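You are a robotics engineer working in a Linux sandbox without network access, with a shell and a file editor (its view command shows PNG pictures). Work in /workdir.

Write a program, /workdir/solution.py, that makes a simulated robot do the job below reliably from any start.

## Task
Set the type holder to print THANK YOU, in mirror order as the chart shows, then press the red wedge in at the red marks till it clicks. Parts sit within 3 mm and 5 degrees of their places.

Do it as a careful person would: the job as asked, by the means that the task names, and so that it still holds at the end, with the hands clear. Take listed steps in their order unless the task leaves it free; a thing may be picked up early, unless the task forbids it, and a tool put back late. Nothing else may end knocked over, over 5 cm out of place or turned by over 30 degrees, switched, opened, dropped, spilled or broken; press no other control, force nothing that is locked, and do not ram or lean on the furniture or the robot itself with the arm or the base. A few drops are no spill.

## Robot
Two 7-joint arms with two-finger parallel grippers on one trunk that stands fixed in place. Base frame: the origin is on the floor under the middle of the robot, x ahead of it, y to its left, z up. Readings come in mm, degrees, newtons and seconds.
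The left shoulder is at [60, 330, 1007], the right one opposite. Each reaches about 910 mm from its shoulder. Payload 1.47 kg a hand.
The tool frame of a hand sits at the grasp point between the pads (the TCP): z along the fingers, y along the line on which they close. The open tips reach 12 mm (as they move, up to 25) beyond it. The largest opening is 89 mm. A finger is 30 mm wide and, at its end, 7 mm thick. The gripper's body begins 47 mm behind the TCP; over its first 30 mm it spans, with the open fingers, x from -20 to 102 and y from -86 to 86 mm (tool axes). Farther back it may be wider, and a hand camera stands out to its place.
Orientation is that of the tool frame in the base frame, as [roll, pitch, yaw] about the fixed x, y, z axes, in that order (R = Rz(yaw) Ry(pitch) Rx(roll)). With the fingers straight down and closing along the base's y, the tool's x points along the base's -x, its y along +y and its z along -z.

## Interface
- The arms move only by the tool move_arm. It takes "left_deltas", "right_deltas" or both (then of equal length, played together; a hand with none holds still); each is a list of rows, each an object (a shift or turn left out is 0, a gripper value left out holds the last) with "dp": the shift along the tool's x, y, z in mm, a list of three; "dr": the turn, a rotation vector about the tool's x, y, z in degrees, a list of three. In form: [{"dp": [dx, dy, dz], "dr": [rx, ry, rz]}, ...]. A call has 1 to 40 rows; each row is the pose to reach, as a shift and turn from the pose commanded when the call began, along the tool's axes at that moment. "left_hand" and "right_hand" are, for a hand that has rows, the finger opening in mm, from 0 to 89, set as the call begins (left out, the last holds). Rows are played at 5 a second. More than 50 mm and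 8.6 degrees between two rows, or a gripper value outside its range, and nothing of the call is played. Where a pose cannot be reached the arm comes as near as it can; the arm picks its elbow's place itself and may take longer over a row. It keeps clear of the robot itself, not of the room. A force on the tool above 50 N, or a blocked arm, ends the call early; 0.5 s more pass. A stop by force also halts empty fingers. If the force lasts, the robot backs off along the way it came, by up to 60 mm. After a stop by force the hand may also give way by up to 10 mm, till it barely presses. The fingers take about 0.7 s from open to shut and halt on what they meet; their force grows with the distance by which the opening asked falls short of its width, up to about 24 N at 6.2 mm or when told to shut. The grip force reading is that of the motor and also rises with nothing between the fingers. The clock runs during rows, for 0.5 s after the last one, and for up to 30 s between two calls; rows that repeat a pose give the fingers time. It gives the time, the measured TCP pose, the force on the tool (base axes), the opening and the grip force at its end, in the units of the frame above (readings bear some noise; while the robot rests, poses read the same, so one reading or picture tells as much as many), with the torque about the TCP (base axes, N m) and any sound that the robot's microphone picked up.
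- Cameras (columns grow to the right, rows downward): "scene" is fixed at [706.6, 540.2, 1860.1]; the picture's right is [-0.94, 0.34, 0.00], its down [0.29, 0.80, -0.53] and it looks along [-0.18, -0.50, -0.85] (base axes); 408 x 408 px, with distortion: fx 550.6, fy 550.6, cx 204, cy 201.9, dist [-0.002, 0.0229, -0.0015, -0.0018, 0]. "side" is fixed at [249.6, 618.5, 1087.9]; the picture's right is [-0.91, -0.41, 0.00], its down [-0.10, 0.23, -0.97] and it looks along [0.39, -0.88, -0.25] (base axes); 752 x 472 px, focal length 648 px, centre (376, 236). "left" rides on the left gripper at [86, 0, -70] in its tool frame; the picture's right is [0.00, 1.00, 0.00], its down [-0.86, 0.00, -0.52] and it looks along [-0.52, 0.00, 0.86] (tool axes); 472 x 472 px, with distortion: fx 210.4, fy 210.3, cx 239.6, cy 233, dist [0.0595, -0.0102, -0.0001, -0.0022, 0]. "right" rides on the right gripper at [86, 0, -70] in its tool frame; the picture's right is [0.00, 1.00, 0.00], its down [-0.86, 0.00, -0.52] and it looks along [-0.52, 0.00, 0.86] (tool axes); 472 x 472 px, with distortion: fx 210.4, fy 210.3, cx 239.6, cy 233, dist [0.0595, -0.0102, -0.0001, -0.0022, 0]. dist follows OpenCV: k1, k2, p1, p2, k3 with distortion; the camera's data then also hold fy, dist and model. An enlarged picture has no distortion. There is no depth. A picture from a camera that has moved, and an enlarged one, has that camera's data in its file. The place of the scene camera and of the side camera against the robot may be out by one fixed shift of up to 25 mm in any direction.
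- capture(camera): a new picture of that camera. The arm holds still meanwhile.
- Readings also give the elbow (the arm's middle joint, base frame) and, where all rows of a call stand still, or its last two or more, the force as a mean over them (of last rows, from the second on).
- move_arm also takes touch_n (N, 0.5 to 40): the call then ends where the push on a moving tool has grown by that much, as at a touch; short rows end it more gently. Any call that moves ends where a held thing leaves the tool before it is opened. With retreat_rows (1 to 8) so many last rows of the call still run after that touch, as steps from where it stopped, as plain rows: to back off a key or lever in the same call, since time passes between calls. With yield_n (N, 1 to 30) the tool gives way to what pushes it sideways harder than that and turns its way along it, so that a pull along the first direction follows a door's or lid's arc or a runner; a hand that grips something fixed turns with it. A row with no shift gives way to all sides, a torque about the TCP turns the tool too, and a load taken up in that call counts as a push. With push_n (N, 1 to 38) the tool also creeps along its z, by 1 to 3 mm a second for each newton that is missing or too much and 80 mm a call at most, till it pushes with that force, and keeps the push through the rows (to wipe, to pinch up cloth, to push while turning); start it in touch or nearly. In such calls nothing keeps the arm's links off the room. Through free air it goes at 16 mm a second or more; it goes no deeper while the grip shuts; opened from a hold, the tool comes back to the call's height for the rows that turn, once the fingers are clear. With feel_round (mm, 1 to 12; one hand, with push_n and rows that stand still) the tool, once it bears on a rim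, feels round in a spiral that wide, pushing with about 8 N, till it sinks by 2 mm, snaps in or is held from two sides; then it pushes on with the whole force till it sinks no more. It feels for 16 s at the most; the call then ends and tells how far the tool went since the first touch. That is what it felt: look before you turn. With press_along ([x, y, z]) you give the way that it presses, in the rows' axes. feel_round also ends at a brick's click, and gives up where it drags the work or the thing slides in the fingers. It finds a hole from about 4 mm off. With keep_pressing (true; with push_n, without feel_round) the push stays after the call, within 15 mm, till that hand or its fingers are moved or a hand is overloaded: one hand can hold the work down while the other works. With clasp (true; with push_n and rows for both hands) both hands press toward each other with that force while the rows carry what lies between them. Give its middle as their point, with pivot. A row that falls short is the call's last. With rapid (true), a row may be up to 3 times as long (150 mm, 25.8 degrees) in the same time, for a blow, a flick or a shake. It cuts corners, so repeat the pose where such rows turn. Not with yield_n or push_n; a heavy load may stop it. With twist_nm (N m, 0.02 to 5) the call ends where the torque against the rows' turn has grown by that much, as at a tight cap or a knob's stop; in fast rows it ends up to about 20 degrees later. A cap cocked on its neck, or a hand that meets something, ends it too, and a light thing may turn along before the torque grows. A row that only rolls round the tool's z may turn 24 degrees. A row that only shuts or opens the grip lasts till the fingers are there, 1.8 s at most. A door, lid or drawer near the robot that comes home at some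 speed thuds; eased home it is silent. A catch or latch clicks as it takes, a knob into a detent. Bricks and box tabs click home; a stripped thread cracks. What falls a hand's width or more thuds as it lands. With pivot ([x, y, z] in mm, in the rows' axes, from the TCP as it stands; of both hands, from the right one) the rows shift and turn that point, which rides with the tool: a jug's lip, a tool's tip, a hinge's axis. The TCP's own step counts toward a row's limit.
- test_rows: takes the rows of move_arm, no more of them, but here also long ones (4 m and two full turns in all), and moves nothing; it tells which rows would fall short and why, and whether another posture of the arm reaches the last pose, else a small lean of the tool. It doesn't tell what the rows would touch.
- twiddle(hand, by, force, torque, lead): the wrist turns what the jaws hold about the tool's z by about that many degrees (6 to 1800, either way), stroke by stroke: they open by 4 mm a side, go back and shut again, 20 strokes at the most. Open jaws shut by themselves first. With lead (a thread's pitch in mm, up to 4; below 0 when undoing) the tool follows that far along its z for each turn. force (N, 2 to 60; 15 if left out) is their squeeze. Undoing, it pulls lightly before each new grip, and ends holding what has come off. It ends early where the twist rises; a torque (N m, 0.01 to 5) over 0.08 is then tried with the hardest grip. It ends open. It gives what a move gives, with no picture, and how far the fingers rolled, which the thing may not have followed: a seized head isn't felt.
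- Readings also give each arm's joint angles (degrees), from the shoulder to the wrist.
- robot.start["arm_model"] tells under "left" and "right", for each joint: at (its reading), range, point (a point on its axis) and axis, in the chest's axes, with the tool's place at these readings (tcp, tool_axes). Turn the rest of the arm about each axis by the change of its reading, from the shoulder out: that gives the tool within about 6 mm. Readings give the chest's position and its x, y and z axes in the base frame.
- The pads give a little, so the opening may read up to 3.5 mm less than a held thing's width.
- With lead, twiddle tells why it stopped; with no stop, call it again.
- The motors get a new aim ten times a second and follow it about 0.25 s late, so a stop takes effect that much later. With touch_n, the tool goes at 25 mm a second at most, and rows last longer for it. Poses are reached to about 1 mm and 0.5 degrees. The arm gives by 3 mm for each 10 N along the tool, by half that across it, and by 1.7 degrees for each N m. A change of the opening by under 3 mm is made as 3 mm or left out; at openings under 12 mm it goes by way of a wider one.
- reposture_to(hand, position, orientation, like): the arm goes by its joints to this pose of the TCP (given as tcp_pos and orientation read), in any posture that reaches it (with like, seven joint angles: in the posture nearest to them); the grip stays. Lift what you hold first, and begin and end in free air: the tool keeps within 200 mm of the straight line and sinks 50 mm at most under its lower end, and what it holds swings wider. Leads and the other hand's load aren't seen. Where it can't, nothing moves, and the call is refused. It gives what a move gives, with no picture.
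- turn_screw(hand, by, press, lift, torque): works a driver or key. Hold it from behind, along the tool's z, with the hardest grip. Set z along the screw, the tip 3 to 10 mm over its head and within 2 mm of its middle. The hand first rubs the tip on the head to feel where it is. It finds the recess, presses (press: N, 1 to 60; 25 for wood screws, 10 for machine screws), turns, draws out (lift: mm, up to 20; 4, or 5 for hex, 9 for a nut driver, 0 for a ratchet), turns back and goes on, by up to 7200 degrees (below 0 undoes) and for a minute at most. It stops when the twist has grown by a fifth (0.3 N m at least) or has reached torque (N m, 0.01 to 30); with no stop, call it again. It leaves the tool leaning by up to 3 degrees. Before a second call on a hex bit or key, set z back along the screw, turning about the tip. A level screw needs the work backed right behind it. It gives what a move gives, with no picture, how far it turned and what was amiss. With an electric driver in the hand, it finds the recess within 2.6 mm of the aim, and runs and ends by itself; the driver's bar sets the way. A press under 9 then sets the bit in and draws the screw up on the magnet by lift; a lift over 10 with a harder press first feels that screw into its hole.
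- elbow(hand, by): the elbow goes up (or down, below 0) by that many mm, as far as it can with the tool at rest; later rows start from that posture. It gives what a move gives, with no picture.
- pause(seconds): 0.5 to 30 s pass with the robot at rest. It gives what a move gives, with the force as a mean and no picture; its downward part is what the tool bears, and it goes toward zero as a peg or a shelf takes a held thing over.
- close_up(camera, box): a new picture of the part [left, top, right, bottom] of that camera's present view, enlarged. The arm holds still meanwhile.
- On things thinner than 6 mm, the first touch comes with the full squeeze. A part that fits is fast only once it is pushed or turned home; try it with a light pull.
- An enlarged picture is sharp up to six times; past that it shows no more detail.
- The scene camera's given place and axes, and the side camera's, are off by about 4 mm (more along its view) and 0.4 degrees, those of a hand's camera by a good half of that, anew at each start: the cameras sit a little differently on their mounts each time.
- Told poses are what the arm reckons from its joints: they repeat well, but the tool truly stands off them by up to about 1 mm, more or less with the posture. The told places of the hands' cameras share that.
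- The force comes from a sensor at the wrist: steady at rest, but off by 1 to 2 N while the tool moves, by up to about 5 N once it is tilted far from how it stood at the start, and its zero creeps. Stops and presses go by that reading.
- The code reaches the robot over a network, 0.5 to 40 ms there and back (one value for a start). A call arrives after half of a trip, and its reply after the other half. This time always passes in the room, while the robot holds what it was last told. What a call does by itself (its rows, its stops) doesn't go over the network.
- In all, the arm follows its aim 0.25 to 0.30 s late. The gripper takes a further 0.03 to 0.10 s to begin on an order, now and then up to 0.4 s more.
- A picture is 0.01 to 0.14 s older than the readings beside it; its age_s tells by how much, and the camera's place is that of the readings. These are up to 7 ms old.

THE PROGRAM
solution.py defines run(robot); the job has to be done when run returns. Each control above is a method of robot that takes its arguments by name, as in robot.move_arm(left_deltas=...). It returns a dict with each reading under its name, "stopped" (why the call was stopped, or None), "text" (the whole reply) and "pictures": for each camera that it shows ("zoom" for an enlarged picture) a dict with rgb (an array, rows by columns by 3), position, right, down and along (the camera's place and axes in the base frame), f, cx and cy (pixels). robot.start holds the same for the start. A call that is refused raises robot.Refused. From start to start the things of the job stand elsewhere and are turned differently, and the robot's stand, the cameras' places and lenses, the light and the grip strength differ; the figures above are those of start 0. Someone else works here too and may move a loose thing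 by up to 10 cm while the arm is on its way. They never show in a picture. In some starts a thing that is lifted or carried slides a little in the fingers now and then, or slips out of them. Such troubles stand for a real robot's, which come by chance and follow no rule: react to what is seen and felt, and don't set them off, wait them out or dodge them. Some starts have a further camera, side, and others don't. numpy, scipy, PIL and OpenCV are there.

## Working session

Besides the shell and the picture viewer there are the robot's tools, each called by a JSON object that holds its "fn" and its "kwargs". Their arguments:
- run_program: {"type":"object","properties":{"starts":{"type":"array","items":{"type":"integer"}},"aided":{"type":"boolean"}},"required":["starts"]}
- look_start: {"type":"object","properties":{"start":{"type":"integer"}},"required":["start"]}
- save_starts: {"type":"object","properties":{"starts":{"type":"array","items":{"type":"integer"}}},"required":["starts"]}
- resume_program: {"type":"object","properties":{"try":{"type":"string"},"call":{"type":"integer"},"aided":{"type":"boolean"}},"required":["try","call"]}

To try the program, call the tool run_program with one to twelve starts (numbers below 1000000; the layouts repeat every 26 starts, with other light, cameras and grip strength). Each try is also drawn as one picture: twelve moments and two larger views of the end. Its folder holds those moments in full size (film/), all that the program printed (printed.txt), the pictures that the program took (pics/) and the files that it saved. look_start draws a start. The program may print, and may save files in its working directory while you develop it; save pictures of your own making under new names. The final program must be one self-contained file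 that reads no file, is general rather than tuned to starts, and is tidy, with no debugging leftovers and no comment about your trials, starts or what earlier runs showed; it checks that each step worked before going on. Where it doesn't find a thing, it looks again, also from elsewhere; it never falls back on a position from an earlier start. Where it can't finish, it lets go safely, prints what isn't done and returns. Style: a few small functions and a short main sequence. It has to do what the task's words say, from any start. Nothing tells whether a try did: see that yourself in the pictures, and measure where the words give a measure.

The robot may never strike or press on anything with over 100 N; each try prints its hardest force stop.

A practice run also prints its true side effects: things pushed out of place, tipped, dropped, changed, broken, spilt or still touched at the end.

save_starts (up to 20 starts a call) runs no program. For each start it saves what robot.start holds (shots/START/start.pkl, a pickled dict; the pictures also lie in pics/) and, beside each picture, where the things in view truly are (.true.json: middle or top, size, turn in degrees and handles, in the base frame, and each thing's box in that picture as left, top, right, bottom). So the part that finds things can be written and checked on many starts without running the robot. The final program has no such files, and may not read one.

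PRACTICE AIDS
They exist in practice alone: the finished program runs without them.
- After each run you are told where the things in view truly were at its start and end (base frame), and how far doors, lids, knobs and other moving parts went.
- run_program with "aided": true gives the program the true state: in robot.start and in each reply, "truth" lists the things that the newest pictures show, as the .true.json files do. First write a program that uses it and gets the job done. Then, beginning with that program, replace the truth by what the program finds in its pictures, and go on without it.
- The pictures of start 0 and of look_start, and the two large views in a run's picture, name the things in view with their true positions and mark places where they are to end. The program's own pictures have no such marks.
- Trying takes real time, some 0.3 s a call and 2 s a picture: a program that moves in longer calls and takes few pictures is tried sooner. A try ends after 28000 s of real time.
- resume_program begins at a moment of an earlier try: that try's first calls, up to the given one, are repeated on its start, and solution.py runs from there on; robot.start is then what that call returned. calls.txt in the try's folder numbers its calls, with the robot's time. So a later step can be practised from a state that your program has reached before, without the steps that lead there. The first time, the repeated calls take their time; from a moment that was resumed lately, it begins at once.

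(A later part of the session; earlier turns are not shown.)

{"fn": "run_program", "kwargs": {"starts": [52045,61146,70247,83950,91049,104050,117051,130000,143001,156002,169003,182004]}}

```text
start 52045: the program ran to its end; ended at 922 s after 613 calls; force stops 0; side effects: none; picture: runs/043_start52045/film.png
truly, at the start (base frame, mm): flower block middle [609.0, -304.0, 762.0], turned 70.0 degrees; letter u block middle [577.0, -114.0, 762.0], turned 78.0 degrees; letter o block middle [723.0, -325.0, 762.0], turned -118.0 degrees; letter y block middle [727.0, 107.0, 762.0], turned 61.0 degrees; heart block middle [526.0, -127.0, 753.0], turned 174.0 degrees; letter k block middle [627.0, 113.0, 762.0], turned -147.0 degrees; letter n block middle [518.0, -256.0, 753.0], turned 148.0 degrees; letter a block middle [751.0, 65.0, 762.0], turned 44.0 degrees; letter h block middle [523.0, -438.0, 753.0], turned 129.0 degrees; letter t block middle [526.0, -61.0, 753.0], turned 7.0 degrees; flower block middle [527.0, -392.0, 753.0], turned -91.0 degrees; red wedge middle [520.0, -334.0, 746.0], turned 46.0 degrees; cream washer middle [542.0, 260.0, 758.0], turned -90.0 degrees; letter e block middle [646.0, 147.0, 762.0], turned -90.0 degrees; letter s block middle [646.0, 51.0, 762.0], turned -90.0 degrees; cream washer middle [542.0, 320.0, 758.0], turned -90.0 degrees
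truly, at the end (base frame, mm): flower block middle [631.0, -18.0, 776.0], turned -90.0 degrees; letter u block middle [631.0, -34.0, 776.0], turned -90.0 degrees; letter o block middle [631.0, -50.0, 776.0], turned -90.0 degrees; letter y block middle [631.0, -66.0, 776.0], turned -90.0 degrees; heart block middle [631.0, -82.0, 776.0], turned -90.0 degrees; letter k block middle [631.0, -98.0, 776.0], turned -90.0 degrees; letter n block middle [631.0, -114.0, 776.0], turned -90.0 degrees; letter a block middle [631.0, -130.0, 776.0], turned -90.0 degrees; letter h block middle [631.0, -146.0, 776.0], turned -90.0 degrees; letter t block middle [631.0, -162.0, 776.0], turned -90.0 degrees; flower block middle [631.0, -178.0, 776.0], turned 90.0 degrees; red wedge middle [631.0, -193.0, 775.0], turned 90.0 degrees; spacer strip middle [528.0, 449.0, 758.0], turned -90.0 degrees; cream washer middle [542.0, 320.0, 758.0], turned -90.0 degrees; cream washer middle [542.0, 260.0, 758.0], turned -90.0 degrees; spacer strip middle [572.0, 449.0, 758.0], turned -90.0 degrees
The line is set and the wedge has clicked.

start 61146: the program ran to its end; ended at 1133 s after 743 calls; force stops 0; side effects: none; picture: runs/043_start61146/film.png
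truly, at the start (base frame, mm): flower block middle [615.0, -109.0, 762.0], turned -3.0 degrees; letter u block middle [820.0, -43.0, 762.0], turned -113.0 degrees; letter o block middle [794.0, -454.0, 762.0], turned -173.0 degrees; letter y block middle [579.0, 83.0, 753.0], turned -122.0 degrees; heart block middle [732.0, -257.0, 762.0], turned 139.0 degrees; letter k block middle [564.0, -93.0, 753.0], turned -40.0 degrees; letter n block middle [568.0, -168.0, 753.0], turned 38.0 degrees; letter a block middle [824.0, 67.0, 762.0], turned 150.0 degrees; letter h block middle [725.0, -525.0, 753.0], turned 167.0 degrees; letter t block middle [575.0, -13.0, 753.0], turned 171.0 degrees; flower block middle [573.0, -481.0, 753.0], turned 160.0 degrees; red wedge middle [725.0, -429.0, 755.0], turned -4.0 degrees; type holder middle [681.0, -205.0, 761.0], turned -90.0 degrees; cream washer middle [592.0, 160.0, 758.0], turned -90.0 degrees; type board middle [726.0, -205.0, 747.0], turned -90.0 degrees; cream washer middle [592.0, 220.0, 758.0], turned -90.0 degrees
truly, at the end (base frame, mm): flower block middle [681.0, -118.0, 776.0], turned -90.0 degrees; letter u block middle [682.0, -134.0, 776.0], turned -90.0 degrees; letter o block middle [682.0, -150.0, 776.0], turned -90.0 degrees; letter y block middle [681.0, -166.0, 776.0], turned -90.0 degrees; heart block middle [681.0, -182.0, 776.0], turned -90.0 degrees; letter k block middle [681.0, -198.0, 776.0], turned -90.0 degrees; letter n block middle [681.0, -214.0, 776.0], turned -90.0 degrees; letter a block middle [681.0, -230.0, 776.0], turned -90.0 degrees; letter h block middle [681.0, -246.0, 776.0], turned -90.0 degrees; letter t block middle [681.0, -262.0, 776.0], turned -90.0 degrees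; flower block middle [682.0, -278.0, 776.0], turned 90.0 degrees; red wedge middle [681.0, -293.0, 775.0], turned -90.0 degrees; spacer strip middle [578.0, 349.0, 758.0], turned -90.0 degrees; spacer strip middle [578.0, 501.0, 758.0], turned -90.0 degrees; spacer strip middle [622.0, 349.0, 758.0], turned -90.0 degrees; cream washer middle [592.0, 220.0, 758.0], turned -90.0 degrees
wedge: stopped (right hand): the held thing left the tool; the commanded pose is now the measured one
wedge: stopped (right hand): the held thing left the tool; the commanded pose is now the measured one
The line is set and the wedge has clicked.

start 70247: the program ran to its end; ended at 1810 s after 1381 calls; force stops 0; side effects: ts wedge on the floor; picture: runs/043_start70247/film.png
truly, at the start (base frame, mm): flower block middle [715.0, -498.0, 753.0], turned 76.0 degrees; letter u block middle [618.0, -42.0, 762.0], turned -173.0 degrees; letter o block middle [612.0, -87.0, 762.0], turned 94.0 degrees; letter y block middle [581.0, -157.0, 748.0], turned 148.0 degrees; heart block middle [623.0, -279.0, 762.0], turned -76.0 degrees; letter k block middle [790.0, 42.0, 762.0], turned -106.0 degrees; letter n block middle [642.0, -479.0, 753.0], turned -134.0 degrees; letter a block middle [572.0, -69.0, 753.0], turned 153.0 degrees; letter h block middle [731.0, -187.0, 762.0], turned -157.0 degrees; letter t block middle [773.0, 91.0, 762.0], turned 90.0 degrees; flower block middle [621.0, -243.0, 762.0], turned -66.0 degrees; red wedge middle [570.0, -262.0, 746.0], turned 131.0 degrees; cream washer middle [592.0, 210.0, 758.0], turned -90.0 degrees; letter s block middle [696.0, 1.0, 762.0], turned -90.0 degrees; letter e block middle [696.0, 97.0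, 762.0], turned -90.0 degrees; cream washer middle [592.0, 270.0, 758.0], turned -90.0 degrees
truly, at the end (base frame, mm): flower block middle [681.0, -227.0, 776.0], turned 90.0 degrees; letter u block middle [681.0, -84.0, 776.0], turned -90.0 degrees; letter o block middle [681.0, -100.0, 776.0], turned -90.0 degrees; letter y block middle [681.0, -116.0, 776.0], turned -90.0 degrees; heart block middle [681.0, -132.0, 776.0], turned -90.0 degrees; letter k block middle [681.0, -148.0, 776.0], turned -90.0 degrees; letter n block middle [681.0, -163.0, 776.0], turned -90.0 degrees; letter a block middle [681.0, -179.0, 776.0], turned -90.0 degrees; letter h block middle [681.0, -195.0, 776.0], turned -90.0 degrees; letter t block middle [681.0, -211.0, 776.0], turned -90.0 degrees; flower block middle [681.0, -68.0, 776.0], turned -90.0 degrees; red wedge middle [-68.0, -274.0, 6.0], turned 74.0 degrees; spacer strip middle [578.0, 399.0, 758.0], turned -90.0 degrees; cream washer middle [592.0, 270.0, 758.0], turned -90.0 degrees; spacer strip middle [622.0, 399.0, 758.0], turned -90.0 degrees; cream washer middle [592.0, 210.0, 758.0], turned -90.0 degrees
T: stopped in row 6 (right hand): the held thing left the tool; the commanded pose is now the measured one
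wedge: stopped (right hand): the held thing left the tool; the commanded pose is now the measured one
Not done: the wedge could not be set. Pieces still to be set: ['wedge'].

start 83950: the program ran to its end; ended at 981 s after 630 calls; force stops 0; side effects: none; picture: runs/043_start83950/film.png
truly, at the start (base frame, mm): flower block middle [572.0, -249.0, 762.0], turned 153.0 degrees; letter u block middle [512.0, 21.0, 753.0], turned 12.0 degrees; letter o block middle [648.0, -550.0, 753.0], turned 80.0 degrees; letter y block middle [769.0, 20.0, 762.0], turned 21.0 degrees; heart block middle [584.0, -458.0, 762.0], turned -156.0 degrees; letter k block middle [587.0, 32.0, 762.0], turned 57.0 degrees; letter n block middle [520.0, -292.0, 753.0], turned 26.0 degrees; letter a block middle [544.0, -22.0, 753.0], turned -88.0 degrees; letter h block middle [552.0, -514.0, 753.0], turned 133.0 degrees; letter t block middle [558.0, -130.0, 762.0], turned 81.0 degrees; flower block middle [586.0, -368.0, 762.0], turned -124.0 degrees; red wedge middle [521.0, -243.0, 746.0], turned 116.0 degrees; cream washer middle [542.0, 160.0, 758.0], turned -90.0 degrees; cream washer middle [542.0, 220.0, 758.0], turned -90.0 degrees; letter e block middle [646.0, 47.0, 762.0], turned -90.0 degrees; letter s block middle [646.0, -49.0, 762.0], turned -90.0 degrees
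truly, at the end (base frame, mm): flower block middle [631.0, -118.0, 776.0], turned -90.0 degrees; letter u block middle [631.0, -134.0, 776.0], turned -90.0 degrees; letter o block middle [631.0, -150.0, 776.0], turned -90.0 degrees; letter y block middle [631.0, -166.0, 776.0], turned -90.0 degrees; heart block middle [631.0, -182.0, 776.0], turned -90.0 degrees; letter k block middle [631.0, -198.0, 776.0], turned -90.0 degrees; letter n block middle [631.0, -214.0, 776.0], turned -90.0 degrees; letter a block middle [631.0, -230.0, 776.0], turned -90.0 degrees; letter h block middle [631.0, -246.0, 776.0], turned -90.0 degrees; letter t block middle [631.0, -262.0, 776.0], turned -90.0 degrees; flower block middle [631.0, -278.0, 776.0], turned 91.0 degrees; red wedge middle [631.0, -293.0, 775.0], turned 91.0 degrees; spacer strip middle [528.0, 349.0, 758.0], turned -90.0 degrees; spacer strip middle [528.0, 501.0, 758.0], turned -90.0 degrees; spacer strip middle [572.0, 349.0, 758.0], turned -90.0 degrees; spacer strip middle [572.0, 501.0, 758.0], turned -90.0 degrees
Y: stopped (left hand): the held thing left the tool; the commanded pose is now the measured one
The line is set and the wedge has clicked.

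start 91049: the program ran to its end; ended at 976 s after 636 calls; force stops 0; side effects: none; picture: runs/043_start91049/film.png
truly, at the start (base frame, mm): flower block middle [612.0, -410.0, 762.0], turned -61.0 degrees; letter u block middle [731.0, -244.0, 762.0], turned 59.0 degrees; letter o block middle [627.0, -270.0, 762.0], turned 131.0 degrees; letter y block middle [574.0, -57.0, 753.0], turned 110.0 degrees; heart block middle [606.0, -218.0, 762.0], turned -98.0 degrees; letter k block middle [626.0, -34.0, 762.0], turned -27.0 degrees; letter n block middle [734.0, -467.0, 751.0], turned 151.0 degrees; letter a block middle [627.0, -108.0, 762.0], turned 138.0 degrees; letter h block middle [807.0, -366.0, 762.0], turned -15.0 degrees; letter t block middle [576.0, 36.0, 753.0], turned -124.0 degrees; flower block middle [614.0, -149.0, 762.0], turned 57.0 degrees; red wedge middle [708.0, -364.0, 755.0], turned 104.0 degrees; cream washer middle [592.0, 210.0, 758.0], turned -90.0 degrees; type holder middle [681.0, -155.0, 761.0], turned -90.0 degrees
truly, at the end (base frame, mm): flower block middle [681.0, -228.0, 776.0], turned -90.0 degrees; letter u block middle [681.0, -84.0, 776.0], turned -90.0 degrees; letter o block middle [681.0, -100.0, 776.0], turned -90.0 degrees; letter y block middle [681.0, -116.0, 776.0], turned -90.0 degrees; heart block middle [681.0, -132.0, 776.0], turned -90.0 degrees; letter k block middle [681.0, -148.0, 776.0], turned -90.0 degrees; letter n block middle [681.0, -164.0, 776.0], turned -90.0 degrees; letter a block middle [681.0, -180.0, 776.0], turned -90.0 degrees; letter h block middle [681.0, -196.0, 776.0], turned -90.0 degrees; letter t block middle [681.0, -211.0, 776.0], turned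 -90.0 degrees; flower block middle [681.0, -68.0, 776.0], turned -90.0 degrees; red wedge middle [681.0, -243.0, 775.0], turned 90.0 degrees; spacer strip middle [578.0, 399.0, 758.0], turned -90.0 degrees; cream washer middle [592.0, 270.0, 758.0], turned -90.0 degrees; spacer strip middle [622.0, 399.0, 758.0], turned -90.0 degrees; spacer strip middle [578.0, 551.0, 758.0], turned -90.0 degrees
U: a piece is not where it was
The line is set and the wedge has clicked.

start 104050: the program ran to its end; ended at 2353 s after 2470 calls; force stops 0; side effects: none; picture: runs/043_start104050/film.png
truly, at the start (base frame, mm): flower block middle [526.0, -124.0, 753.0], turned 54.0 degrees; letter u block middle [571.0, -24.0, 762.0], turned 12.0 degrees; letter o block middle [519.0, -337.0, 753.0], turned 123.0 degrees; letter y block middle [533.0, 41.0, 753.0], turned 149.0 degrees; heart block middle [537.0, -250.0, 753.0], turned 37.0 degrees; letter k block middle [692.0, 162.0, 762.0], turned 172.0 degrees; letter n block middle [755.0, -261.0, 762.0], turned -165.0 degrees; letter a block middle [523.0, 175.0, 753.0], turned -99.0 degrees; letter h block middle [700.0, -429.0, 753.0], turned 94.0 degrees; letter t block middle [755.0, 59.0, 762.0], turned 125.0 degrees; flower block middle [530.0, -290.0, 753.0], turned 89.0 degrees; red wedge middle [610.0, -333.0, 755.0], turned 127.0 degrees; cream washer middle [542.0, 260.0, 758.0], turned -90.0 degrees; letter e block middle [646.0, 147.0, 762.0], turned -90.0 degrees; letter s block middle [646.0, 51.0, 762.0], turned -90.0 degrees; cream washer middle [542.0, 320.0, 758.0], turned -90.0 degrees
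truly, at the end (base frame, mm): flower block middle [631.0, -19.0, 776.0], turned 90.0 degrees; letter u block middle [631.0, -34.0, 776.0], turned -90.0 degrees; letter o block middle [519.0, -337.0, 753.0], turned 123.0 degrees; letter y block middle [533.0, 41.0, 753.0], turned 149.0 degrees; heart block middle [537.0, -250.0, 753.0], turned 37.0 degrees; letter k block middle [692.0, 162.0, 762.0], turned 172.0 degrees; letter n block middle [755.0, -261.0, 762.0], turned -165.0 degrees; letter a block middle [523.0, 175.0, 753.0], turned -99.0 degrees; letter h block middle [700.0, -429.0, 753.0], turned 94.0 degrees; letter t block middle [755.0, 59.0, 762.0], turned 125.0 degrees; flower block middle [530.0, -290.0, 753.0], turned 89.0 degrees; red wedge middle [610.0, -333.0, 755.0], turned 127.0 degrees; spacer strip middle [528.0, 449.0, 758.0], turned -90.0 degrees; cream washer middle [542.0, 320.0, 758.0], turned -90.0 degrees; cream washer middle [542.0, 260.0, 758.0], turned -90.0 degrees; spacer strip middle [572.0, 449.0, 758.0], turned -90.0 degrees
Not done: the O could not be set. Pieces still to be set: ['O', 'Y', 'heart', 'K', 'N', 'A', 'H', 'T', 'flower', 'wedge'].

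start 117051: the program ran to its end; ended at 787 s after 553 calls; force stops 0; side effects: none; picture: runs/043_start117051/film.png
truly, at the start (base frame, mm): flower block middle [682.0, -503.0, 753.0], turned 4.0 degrees; letter u block middle [565.0, -265.0, 753.0], turned -170.0 degrees; letter o block middle [618.0, -250.0, 762.0], turned -146.0 degrees; letter y block middle [657.0, -31.0, 762.0], turned 89.0 degrees; heart block middle [790.0, -435.0, 762.0], turned -133.0 degrees; letter k block middle [578.0, -36.0, 748.0], turned -18.0 degrees; letter n block middle [719.0, -432.0, 762.0], turned -179.0 degrees; letter a block middle [624.0, -115.0, 762.0], turned -109.0 degrees; letter h block middle [571.0, -313.0, 753.0], turned -149.0 degrees; letter t block middle [572.0, 56.0, 753.0], turned -83.0 degrees; flower block middle [572.0, -471.0, 753.0], turned -48.0 degrees; red wedge middle [730.0, -378.0, 755.0], turned 31.0 degrees; cream washer middle [592.0, 160.0, 758.0], turned -90.0 degrees; cream washer middle [592.0, 220.0, 758.0], turned -90.0 degrees; letter e block middle [696.0, 47.0, 762.0], turned -90.0 degrees; yellow page middle [676.0, 189.0, 760.0], turned -90.0 degrees
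truly, at the end (base frame, mm): flower block middle [681.0, -278.0, 776.0], turned 90.0 degrees; letter u block middle [681.0, -134.0, 776.0], turned -90.0 degrees; letter o block middle [681.0, -150.0, 776.0], turned -90.0 degrees; letter y block middle [681.0, -166.0, 776.0], turned -90.0 degrees; heart block middle [681.0, -182.0, 776.0], turned -90.0 degrees; letter k block middle [681.0, -198.0, 776.0], turned -90.0 degrees; letter n block middle [681.0, -214.0, 776.0], turned -90.0 degrees; letter a block middle [681.0, -230.0, 776.0], turned -90.0 degrees; letter h block middle [681.0, -245.0, 776.0], turned -90.0 degrees; letter t block middle [681.0, -261.0, 776.0], turned -90.0 degrees; flower block middle [681.0, -118.0, 776.0], turned -90.0 degrees; red wedge middle [681.0, -293.0, 775.0], turned 91.0 degrees; spacer strip middle [578.0, 349.0, 758.0], turned -90.0 degrees; spacer strip middle [578.0, 501.0, 758.0], turned -90.0 degrees; spacer strip middle [622.0, 349.0, 758.0], turned -90.0 degrees; cream washer middle [592.0, 220.0, 758.0], turned -90.0 degrees
The line is set and the wedge has clicked.

start 130000: the program ran to its end; ended at 1053 s after 681 calls; force stops 0; side effects: none; picture: runs/043_start130000/film.png
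truly, at the start (base frame, mm): flower block middle [578.0, -201.0, 762.0], turned -60.0 degrees; letter u block middle [516.0, 24.0, 753.0], turned 15.0 degrees; letter o block middle [511.0, -80.0, 753.0], turned -102.0 degrees; letter y block middle [528.0, 77.0, 753.0], turned -62.0 degrees; heart block middle [608.0, -407.0, 753.0], turned 126.0 degrees; letter k block middle [682.0, -110.0, 762.0], turned -119.0 degrees; letter n block middle [525.0, -238.0, 748.0], turned -54.0 degrees; letter a block middle [740.0, 126.0, 762.0], turned -72.0 degrees; letter h block middle [526.0, -386.0, 748.0], turned 4.0 degrees; letter t block middle [539.0, 118.0, 751.0], turned 89.0 degrees; flower block middle [573.0, -14.0, 762.0], turned -145.0 degrees; red wedge middle [727.0, -332.0, 755.0], turned -24.0 degrees; cream washer middle [542.0, 260.0, 758.0], turned -90.0 degrees; letter e block middle [646.0, 147.0, 762.0], turned -90.0 degrees; letter s block middle [646.0, 51.0, 762.0], turned -90.0 degrees; cream washer middle [542.0, 320.0, 758.0], turned -90.0 degrees
truly, at the end (base frame, mm): flower block middle [632.0, -177.0, 776.0], turned -90.0 degrees; letter u block middle [631.0, -34.0, 776.0], turned -90.0 degrees; letter o block middle [631.0, -50.0, 776.0], turned -90.0 degrees; letter y block middle [631.0, -66.0, 776.0], turned -90.0 degrees; heart block middle [631.0, -82.0, 776.0], turned -90.0 degrees; letter k block middle [631.0, -98.0, 776.0], turned -90.0 degrees; letter n block middle [631.0, -113.0, 776.0], turned -90.0 degrees; letter a block middle [631.0, -129.0, 776.0], turned -90.0 degrees; letter h block middle [631.0, -145.0, 776.0], turned -90.0 degrees; letter t block middle [631.0, -161.0, 776.0], turned -90.0 degrees;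 flower block middle [631.0, -18.0, 776.0], turned -90.0 degrees; red wedge middle [631.0, -193.0, 775.0], turned 90.0 degrees; spacer strip middle [528.0, 449.0, 758.0], turned -90.0 degrees; cream washer middle [542.0, 320.0, 758.0], turned -90.0 degrees; cream washer middle [542.0, 260.0, 758.0], turned -90.0 degrees; spacer strip middle [572.0, 449.0, 758.0], turned -90.0 degrees
The line is set and the wedge has clicked.

start 143001: the program ran to its end; ended at 897 s after 622 calls; force stops 0; side effects: none; picture: runs/043_start143001/film.png
truly, at the start (base frame, mm): flower block middle [723.0, -408.0, 762.0], turned -177.0 degrees; letter u block middle [568.0, -42.0, 753.0], turned 12.0 degrees; letter o block middle [798.0, -428.0, 762.0], turned 168.0 degrees; letter y block middle [571.0, 55.0, 753.0], turned -87.0 degrees; heart block middle [730.0, -265.0, 762.0], turned -43.0 degrees; letter k block middle [728.0, -60.0, 762.0], turned 106.0 degrees; letter n block middle [630.0, -109.0, 762.0], turned 92.0 degrees; letter a block middle [629.0, -73.0, 762.0], turned 26.0 degrees; letter h block middle [593.0, -492.0, 753.0], turned -105.0 degrees; letter t block middle [583.0, -160.0, 753.0], turned 7.0 degrees; flower block middle [753.0, -361.0, 762.0], turned -141.0 degrees; red wedge middle [546.0, -300.0, 746.0], turned 146.0 degrees; type holder middle [681.0, -155.0, 761.0], turned -90.0 degrees; cream washer middle [592.0, 210.0, 758.0], turned -90.0 degrees; type board middle [726.0, -155.0, 747.0], turned -90.0 degrees; letter s block middle [696.0, 1.0, 762.0], turned -90.0 degrees
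truly, at the end (base frame, mm): flower block middle [681.0, -228.0, 776.0], turned 90.0 degrees; letter u block middle [681.0, -84.0, 776.0], turned -90.0 degrees; letter o block middle [681.0, -100.0, 776.0], turned -90.0 degrees; letter y block middle [681.0, -116.0, 776.0], turned -90.0 degrees; heart block middle [681.0, -132.0, 776.0], turned -90.0 degrees; letter k block middle [681.0, -148.0, 776.0], turned -90.0 degrees; letter n block middle [681.0, -163.0, 776.0], turned -90.0 degrees; letter a block middle [681.0, -179.0, 776.0], turned -90.0 degrees; letter h block middle [681.0, -195.0, 776.0], turned -90.0 degrees; letter t block middle [681.0, -211.0, 776.0], turned -90.0 degrees; flower block middle [681.0, -68.0, 776.0], turned 90.0 degrees; red wedge middle [681.0, -243.0, 775.0], turned 90.0 degrees; spacer strip middle [578.0, 399.0, 758.0], turned -90.0 degrees; cream washer middle [592.0, 270.0, 758.0], turned -90.0 degrees; spacer strip middle [622.0, 399.0, 758.0], turned -90.0 degrees; spacer strip middle [578.0, 551.0, 758.0], turned -90.0 degrees
The line is set and the wedge has clicked.

start 156002: the program ran to its end; ended at 958 s after 632 calls; force stops 0; side effects: none; picture: runs/043_start156002/film.png
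truly, at the start (base frame, mm): flower block middle [574.0, -166.0, 762.0], turned 102.0 degrees; letter u block middle [683.0, 124.0, 762.0], turned -161.0 degrees; letter o block middle [674.0, -276.0, 762.0], turned 59.0 degrees; letter y block middle [661.0, 87.0, 762.0], turned 92.0 degrees; heart block middle [614.0, -270.0, 762.0], turned -167.0 degrees; letter k block middle [526.0, 12.0, 751.0], turned -81.0 degrees; letter n block middle [766.0, -426.0, 753.0], turned -10.0 degrees; letter a block middle [525.0, 100.0, 753.0], turned 100.0 degrees; letter h block middle [528.0, -177.0, 753.0], turned 8.0 degrees; letter t block middle [521.0, -72.0, 753.0], turned -111.0 degrees; flower block middle [739.0, -308.0, 762.0], turned -8.0 degrees; red wedge middle [681.0, -161.0, 755.0], turned -19.0 degrees; letter s block middle [646.0, 51.0, 762.0], turned -90.0 degrees; letter e block middle [646.0, 147.0, 762.0], turned -90.0 degrees; cream washer middle [542.0, 260.0, 758.0], turned -90.0 degrees; type holder middle [631.0, -105.0, 761.0], turned -90.0 degrees
truly, at the end (base frame, mm): flower block middle [631.0, -18.0, 776.0], turned 90.0 degrees; letter u block middle [631.0, -34.0, 776.0], turned -90.0 degrees; letter o block middle [631.0, -50.0, 776.0], turned -90.0 degrees; letter y block middle [631.0, -66.0, 776.0], turned -90.0 degrees; heart block middle [631.0, -82.0, 776.0], turned -90.0 degrees; letter k block middle [631.0, -98.0, 776.0], turned -90.0 degrees; letter n block middle [631.0, -114.0, 776.0], turned -90.0 degrees; letter a block middle [631.0, -129.0, 776.0], turned -90.0 degrees; letter h block middle [631.0, -145.0, 776.0], turned -90.0 degrees; letter t block middle [631.0, -161.0, 776.0], turned -90.0 degrees; flower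 block middle [631.0, -177.0, 776.0], turned -90.0 degrees; red wedge middle [631.0, -193.0, 775.0], turned 90.0 degrees; spacer strip middle [528.0, 449.0, 758.0], turned -90.0 degrees; cream washer middle [542.0, 320.0, 758.0], turned -90.0 degrees; cream washer middle [542.0, 260.0, 758.0], turned -90.0 degrees; spacer strip middle [572.0, 449.0, 758.0], turned -90.0 degrees
The line is set and the wedge has clicked.

start 169003: the program ran to its end; ended at 1079 s after 698 calls; force stops 0; side effects: none; picture: runs/043_start169003/film.png
truly, at the start (base frame, mm): flower block middle [641.0, -487.0, 753.0], turned -166.0 degrees; letter u block middle [525.0, 109.0, 753.0], turned -138.0 degrees; letter o block middle [576.0, -104.0, 762.0], turned -35.0 degrees; letter y block middle [777.0, 3.0, 762.0], turned -105.0 degrees; heart block middle [533.0, -307.0, 748.0], turned -70.0 degrees; letter k block middle [537.0, -161.0, 753.0], turned -98.0 degrees; letter n block middle [526.0, -425.0, 753.0], turned 103.0 degrees; letter a block middle [687.0, 81.0, 762.0], turned -112.0 degrees; letter h block middle [770.0, -365.0, 762.0], turned -105.0 degrees; letter t block middle [559.0, 20.0, 762.0], turned -159.0 degrees; flower block middle [699.0, -424.0, 762.0], turned 12.0 degrees; red wedge middle [580.0, -249.0, 755.0], turned -176.0 degrees; cream washer middle [542.0, 210.0, 758.0], turned -90.0 degrees; letter e block middle [646.0, 97.0, 762.0], turned -90.0 degrees; cream washer middle [542.0, 270.0, 758.0], turned -90.0 degrees; letter s block middle [646.0, 1.0, 762.0], turned -90.0 degrees
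truly, at the end (base frame, mm): flower block middle [632.0, -227.0, 776.0], turned 90.0 degrees; letter u block middle [631.0, -84.0, 776.0], turned -90.0 degrees; letter o block middle [631.0, -100.0, 776.0], turned -90.0 degrees; letter y block middle [631.0, -116.0, 776.0], turned -90.0 degrees; heart block middle [631.0, -132.0, 776.0], turned -90.0 degrees; letter k block middle [631.0, -148.0, 776.0], turned -90.0 degrees; letter n block middle [631.0, -164.0, 776.0], turned -90.0 degrees; letter a block middle [631.0, -179.0, 776.0], turned -90.0 degrees; letter h block middle [631.0, -195.0, 776.0], turned -90.0 degrees; letter t block middle [631.0, -211.0, 776.0], turned -90.0 degrees; flower block middle [632.0, -68.0, 776.0], turned 90.0 degrees; red wedge middle [631.0, -243.0, 775.0], turned 90.0 degrees; spacer strip middle [528.0, 399.0, 758.0], turned -90.0 degrees; spacer strip middle [572.0, 399.0, 758.0], turned -90.0 degrees; cream washer middle [542.0, 270.0, 758.0], turned -90.0 degrees; spacer strip middle [528.0, 551.0, 758.0], turned -90.0 degrees
wedge: stopped in row 5 (right hand): the held thing left the tool; the commanded pose is now the measured one
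The line is set and the wedge has clicked.

start 182004: the program ran to its end; ended at 1033 s after 647 calls; force stops 0; side effects: none; picture: runs/043_start182004/film.png
truly, at the start (base frame, mm): flower block middle [523.0, -302.0, 753.0], turned 12.0 degrees; letter u block middle [519.0, -206.0, 753.0], turned 15.0 degrees; letter o block middle [694.0, -414.0, 753.0], turned 160.0 degrees; letter y block middle [638.0, 86.0, 762.0], turned -72.0 degrees; heart block middle [544.0, -437.0, 753.0], turned -167.0 degrees; letter k block middle [710.0, 135.0, 762.0], turned -90.0 degrees; letter n block middle [687.0, -200.0, 762.0], turned -107.0 degrees; letter a block middle [577.0, 84.0, 762.0], turned -178.0 degrees; letter h block middle [559.0, -286.0, 762.0], turned -175.0 degrees; letter t block middle [779.0, 70.0, 762.0], turned 113.0 degrees; flower block middle [634.0, -430.0, 753.0], turned -101.0 degrees; red wedge middle [561.0, -158.0, 755.0], turned -174.0 degrees; cream washer middle [542.0, 260.0, 758.0], turned -90.0 degrees; letter e block middle [646.0, 147.0, 762.0], turned -90.0 degrees; cream washer middle [542.0, 320.0, 758.0], turned -90.0 degrees; letter s block middle [646.0, 51.0, 762.0], turned -90.0 degrees
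truly, at the end (base frame, mm): flower block middle [631.0, -18.0, 776.0], turned -90.0 degrees; letter u block middle [631.0, -34.0, 776.0], turned -90.0 degrees; letter o block middle [631.0, -50.0, 776.0], turned -90.0 degrees; letter y block middle [631.0, -66.0, 776.0], turned -90.0 degrees; heart block middle [631.0, -82.0, 776.0], turned -90.0 degrees; letter k block middle [631.0, -98.0, 776.0], turned -90.0 degrees; letter n block middle [631.0, -114.0, 776.0], turned -90.0 degrees; letter a block middle [631.0, -130.0, 776.0], turned -90.0 degrees; letter h block middle [631.0, -145.0, 776.0], turned -90.0 degrees; letter t block middle [631.0, -161.0, 776.0], turned -90.0 degrees; flower block middle [631.0, -177.0, 776.0], turned -90.0 degrees; red wedge middle [631.0, -193.0, 775.0], turned 90.0 degrees; spacer strip middle [528.0, 449.0, 758.0], turned -90.0 degrees; cream washer middle [542.0, 320.0, 758.0], turned -90.0 degrees; cream washer middle [542.0, 260.0, 758.0], turned -90.0 degrees; spacer strip middle [572.0, 449.0, 758.0], turned -90.0 degrees
The line is set and the wedge has clicked.
```

```bash
cd /workdir; ls; ls runs | tail -20; wc -l src/*.py; cat runs/043_start104050/printed.txt; cat runs/043_start70247/printed.txt
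```

```text
dev
pics
runs
shots
solution.py
src
start0
v
042_start349
042_start350
042_start351
042_start352
042_start353
042_start354
042_start355
042_start356
043_start104050
043_start117051
043_start130000
043_start143001
043_start156002
043_start169003
043_start182004
043_start52045
043_start61146
043_start70247
043_start83950
043_start91049
  120 src/a_geom.py
   44 src/b_parts.py
  112 src/c_view.py
  242 src/d_arm.py
  139 src/e_find.py
   55 src/f_read.py
  216 src/g_bench.py
  160 src/h_plan.py
  245 src/i_handle.py
 1333 total
Not done: the O could not be set. Pieces still to be set: ['O', 'Y', 'heart', 'K', 'N', 'A', 'H', 'T', 'flower', 'wedge'].
T: stopped in row 6 (right hand): the held thing left the tool; the commanded pose is now the measured one
wedge: stopped (right hand): the held thing left the tool; the commanded pose is now the measured one
Not done: the wedge could not be set. Pieces still to be set: ['wedge'].
```

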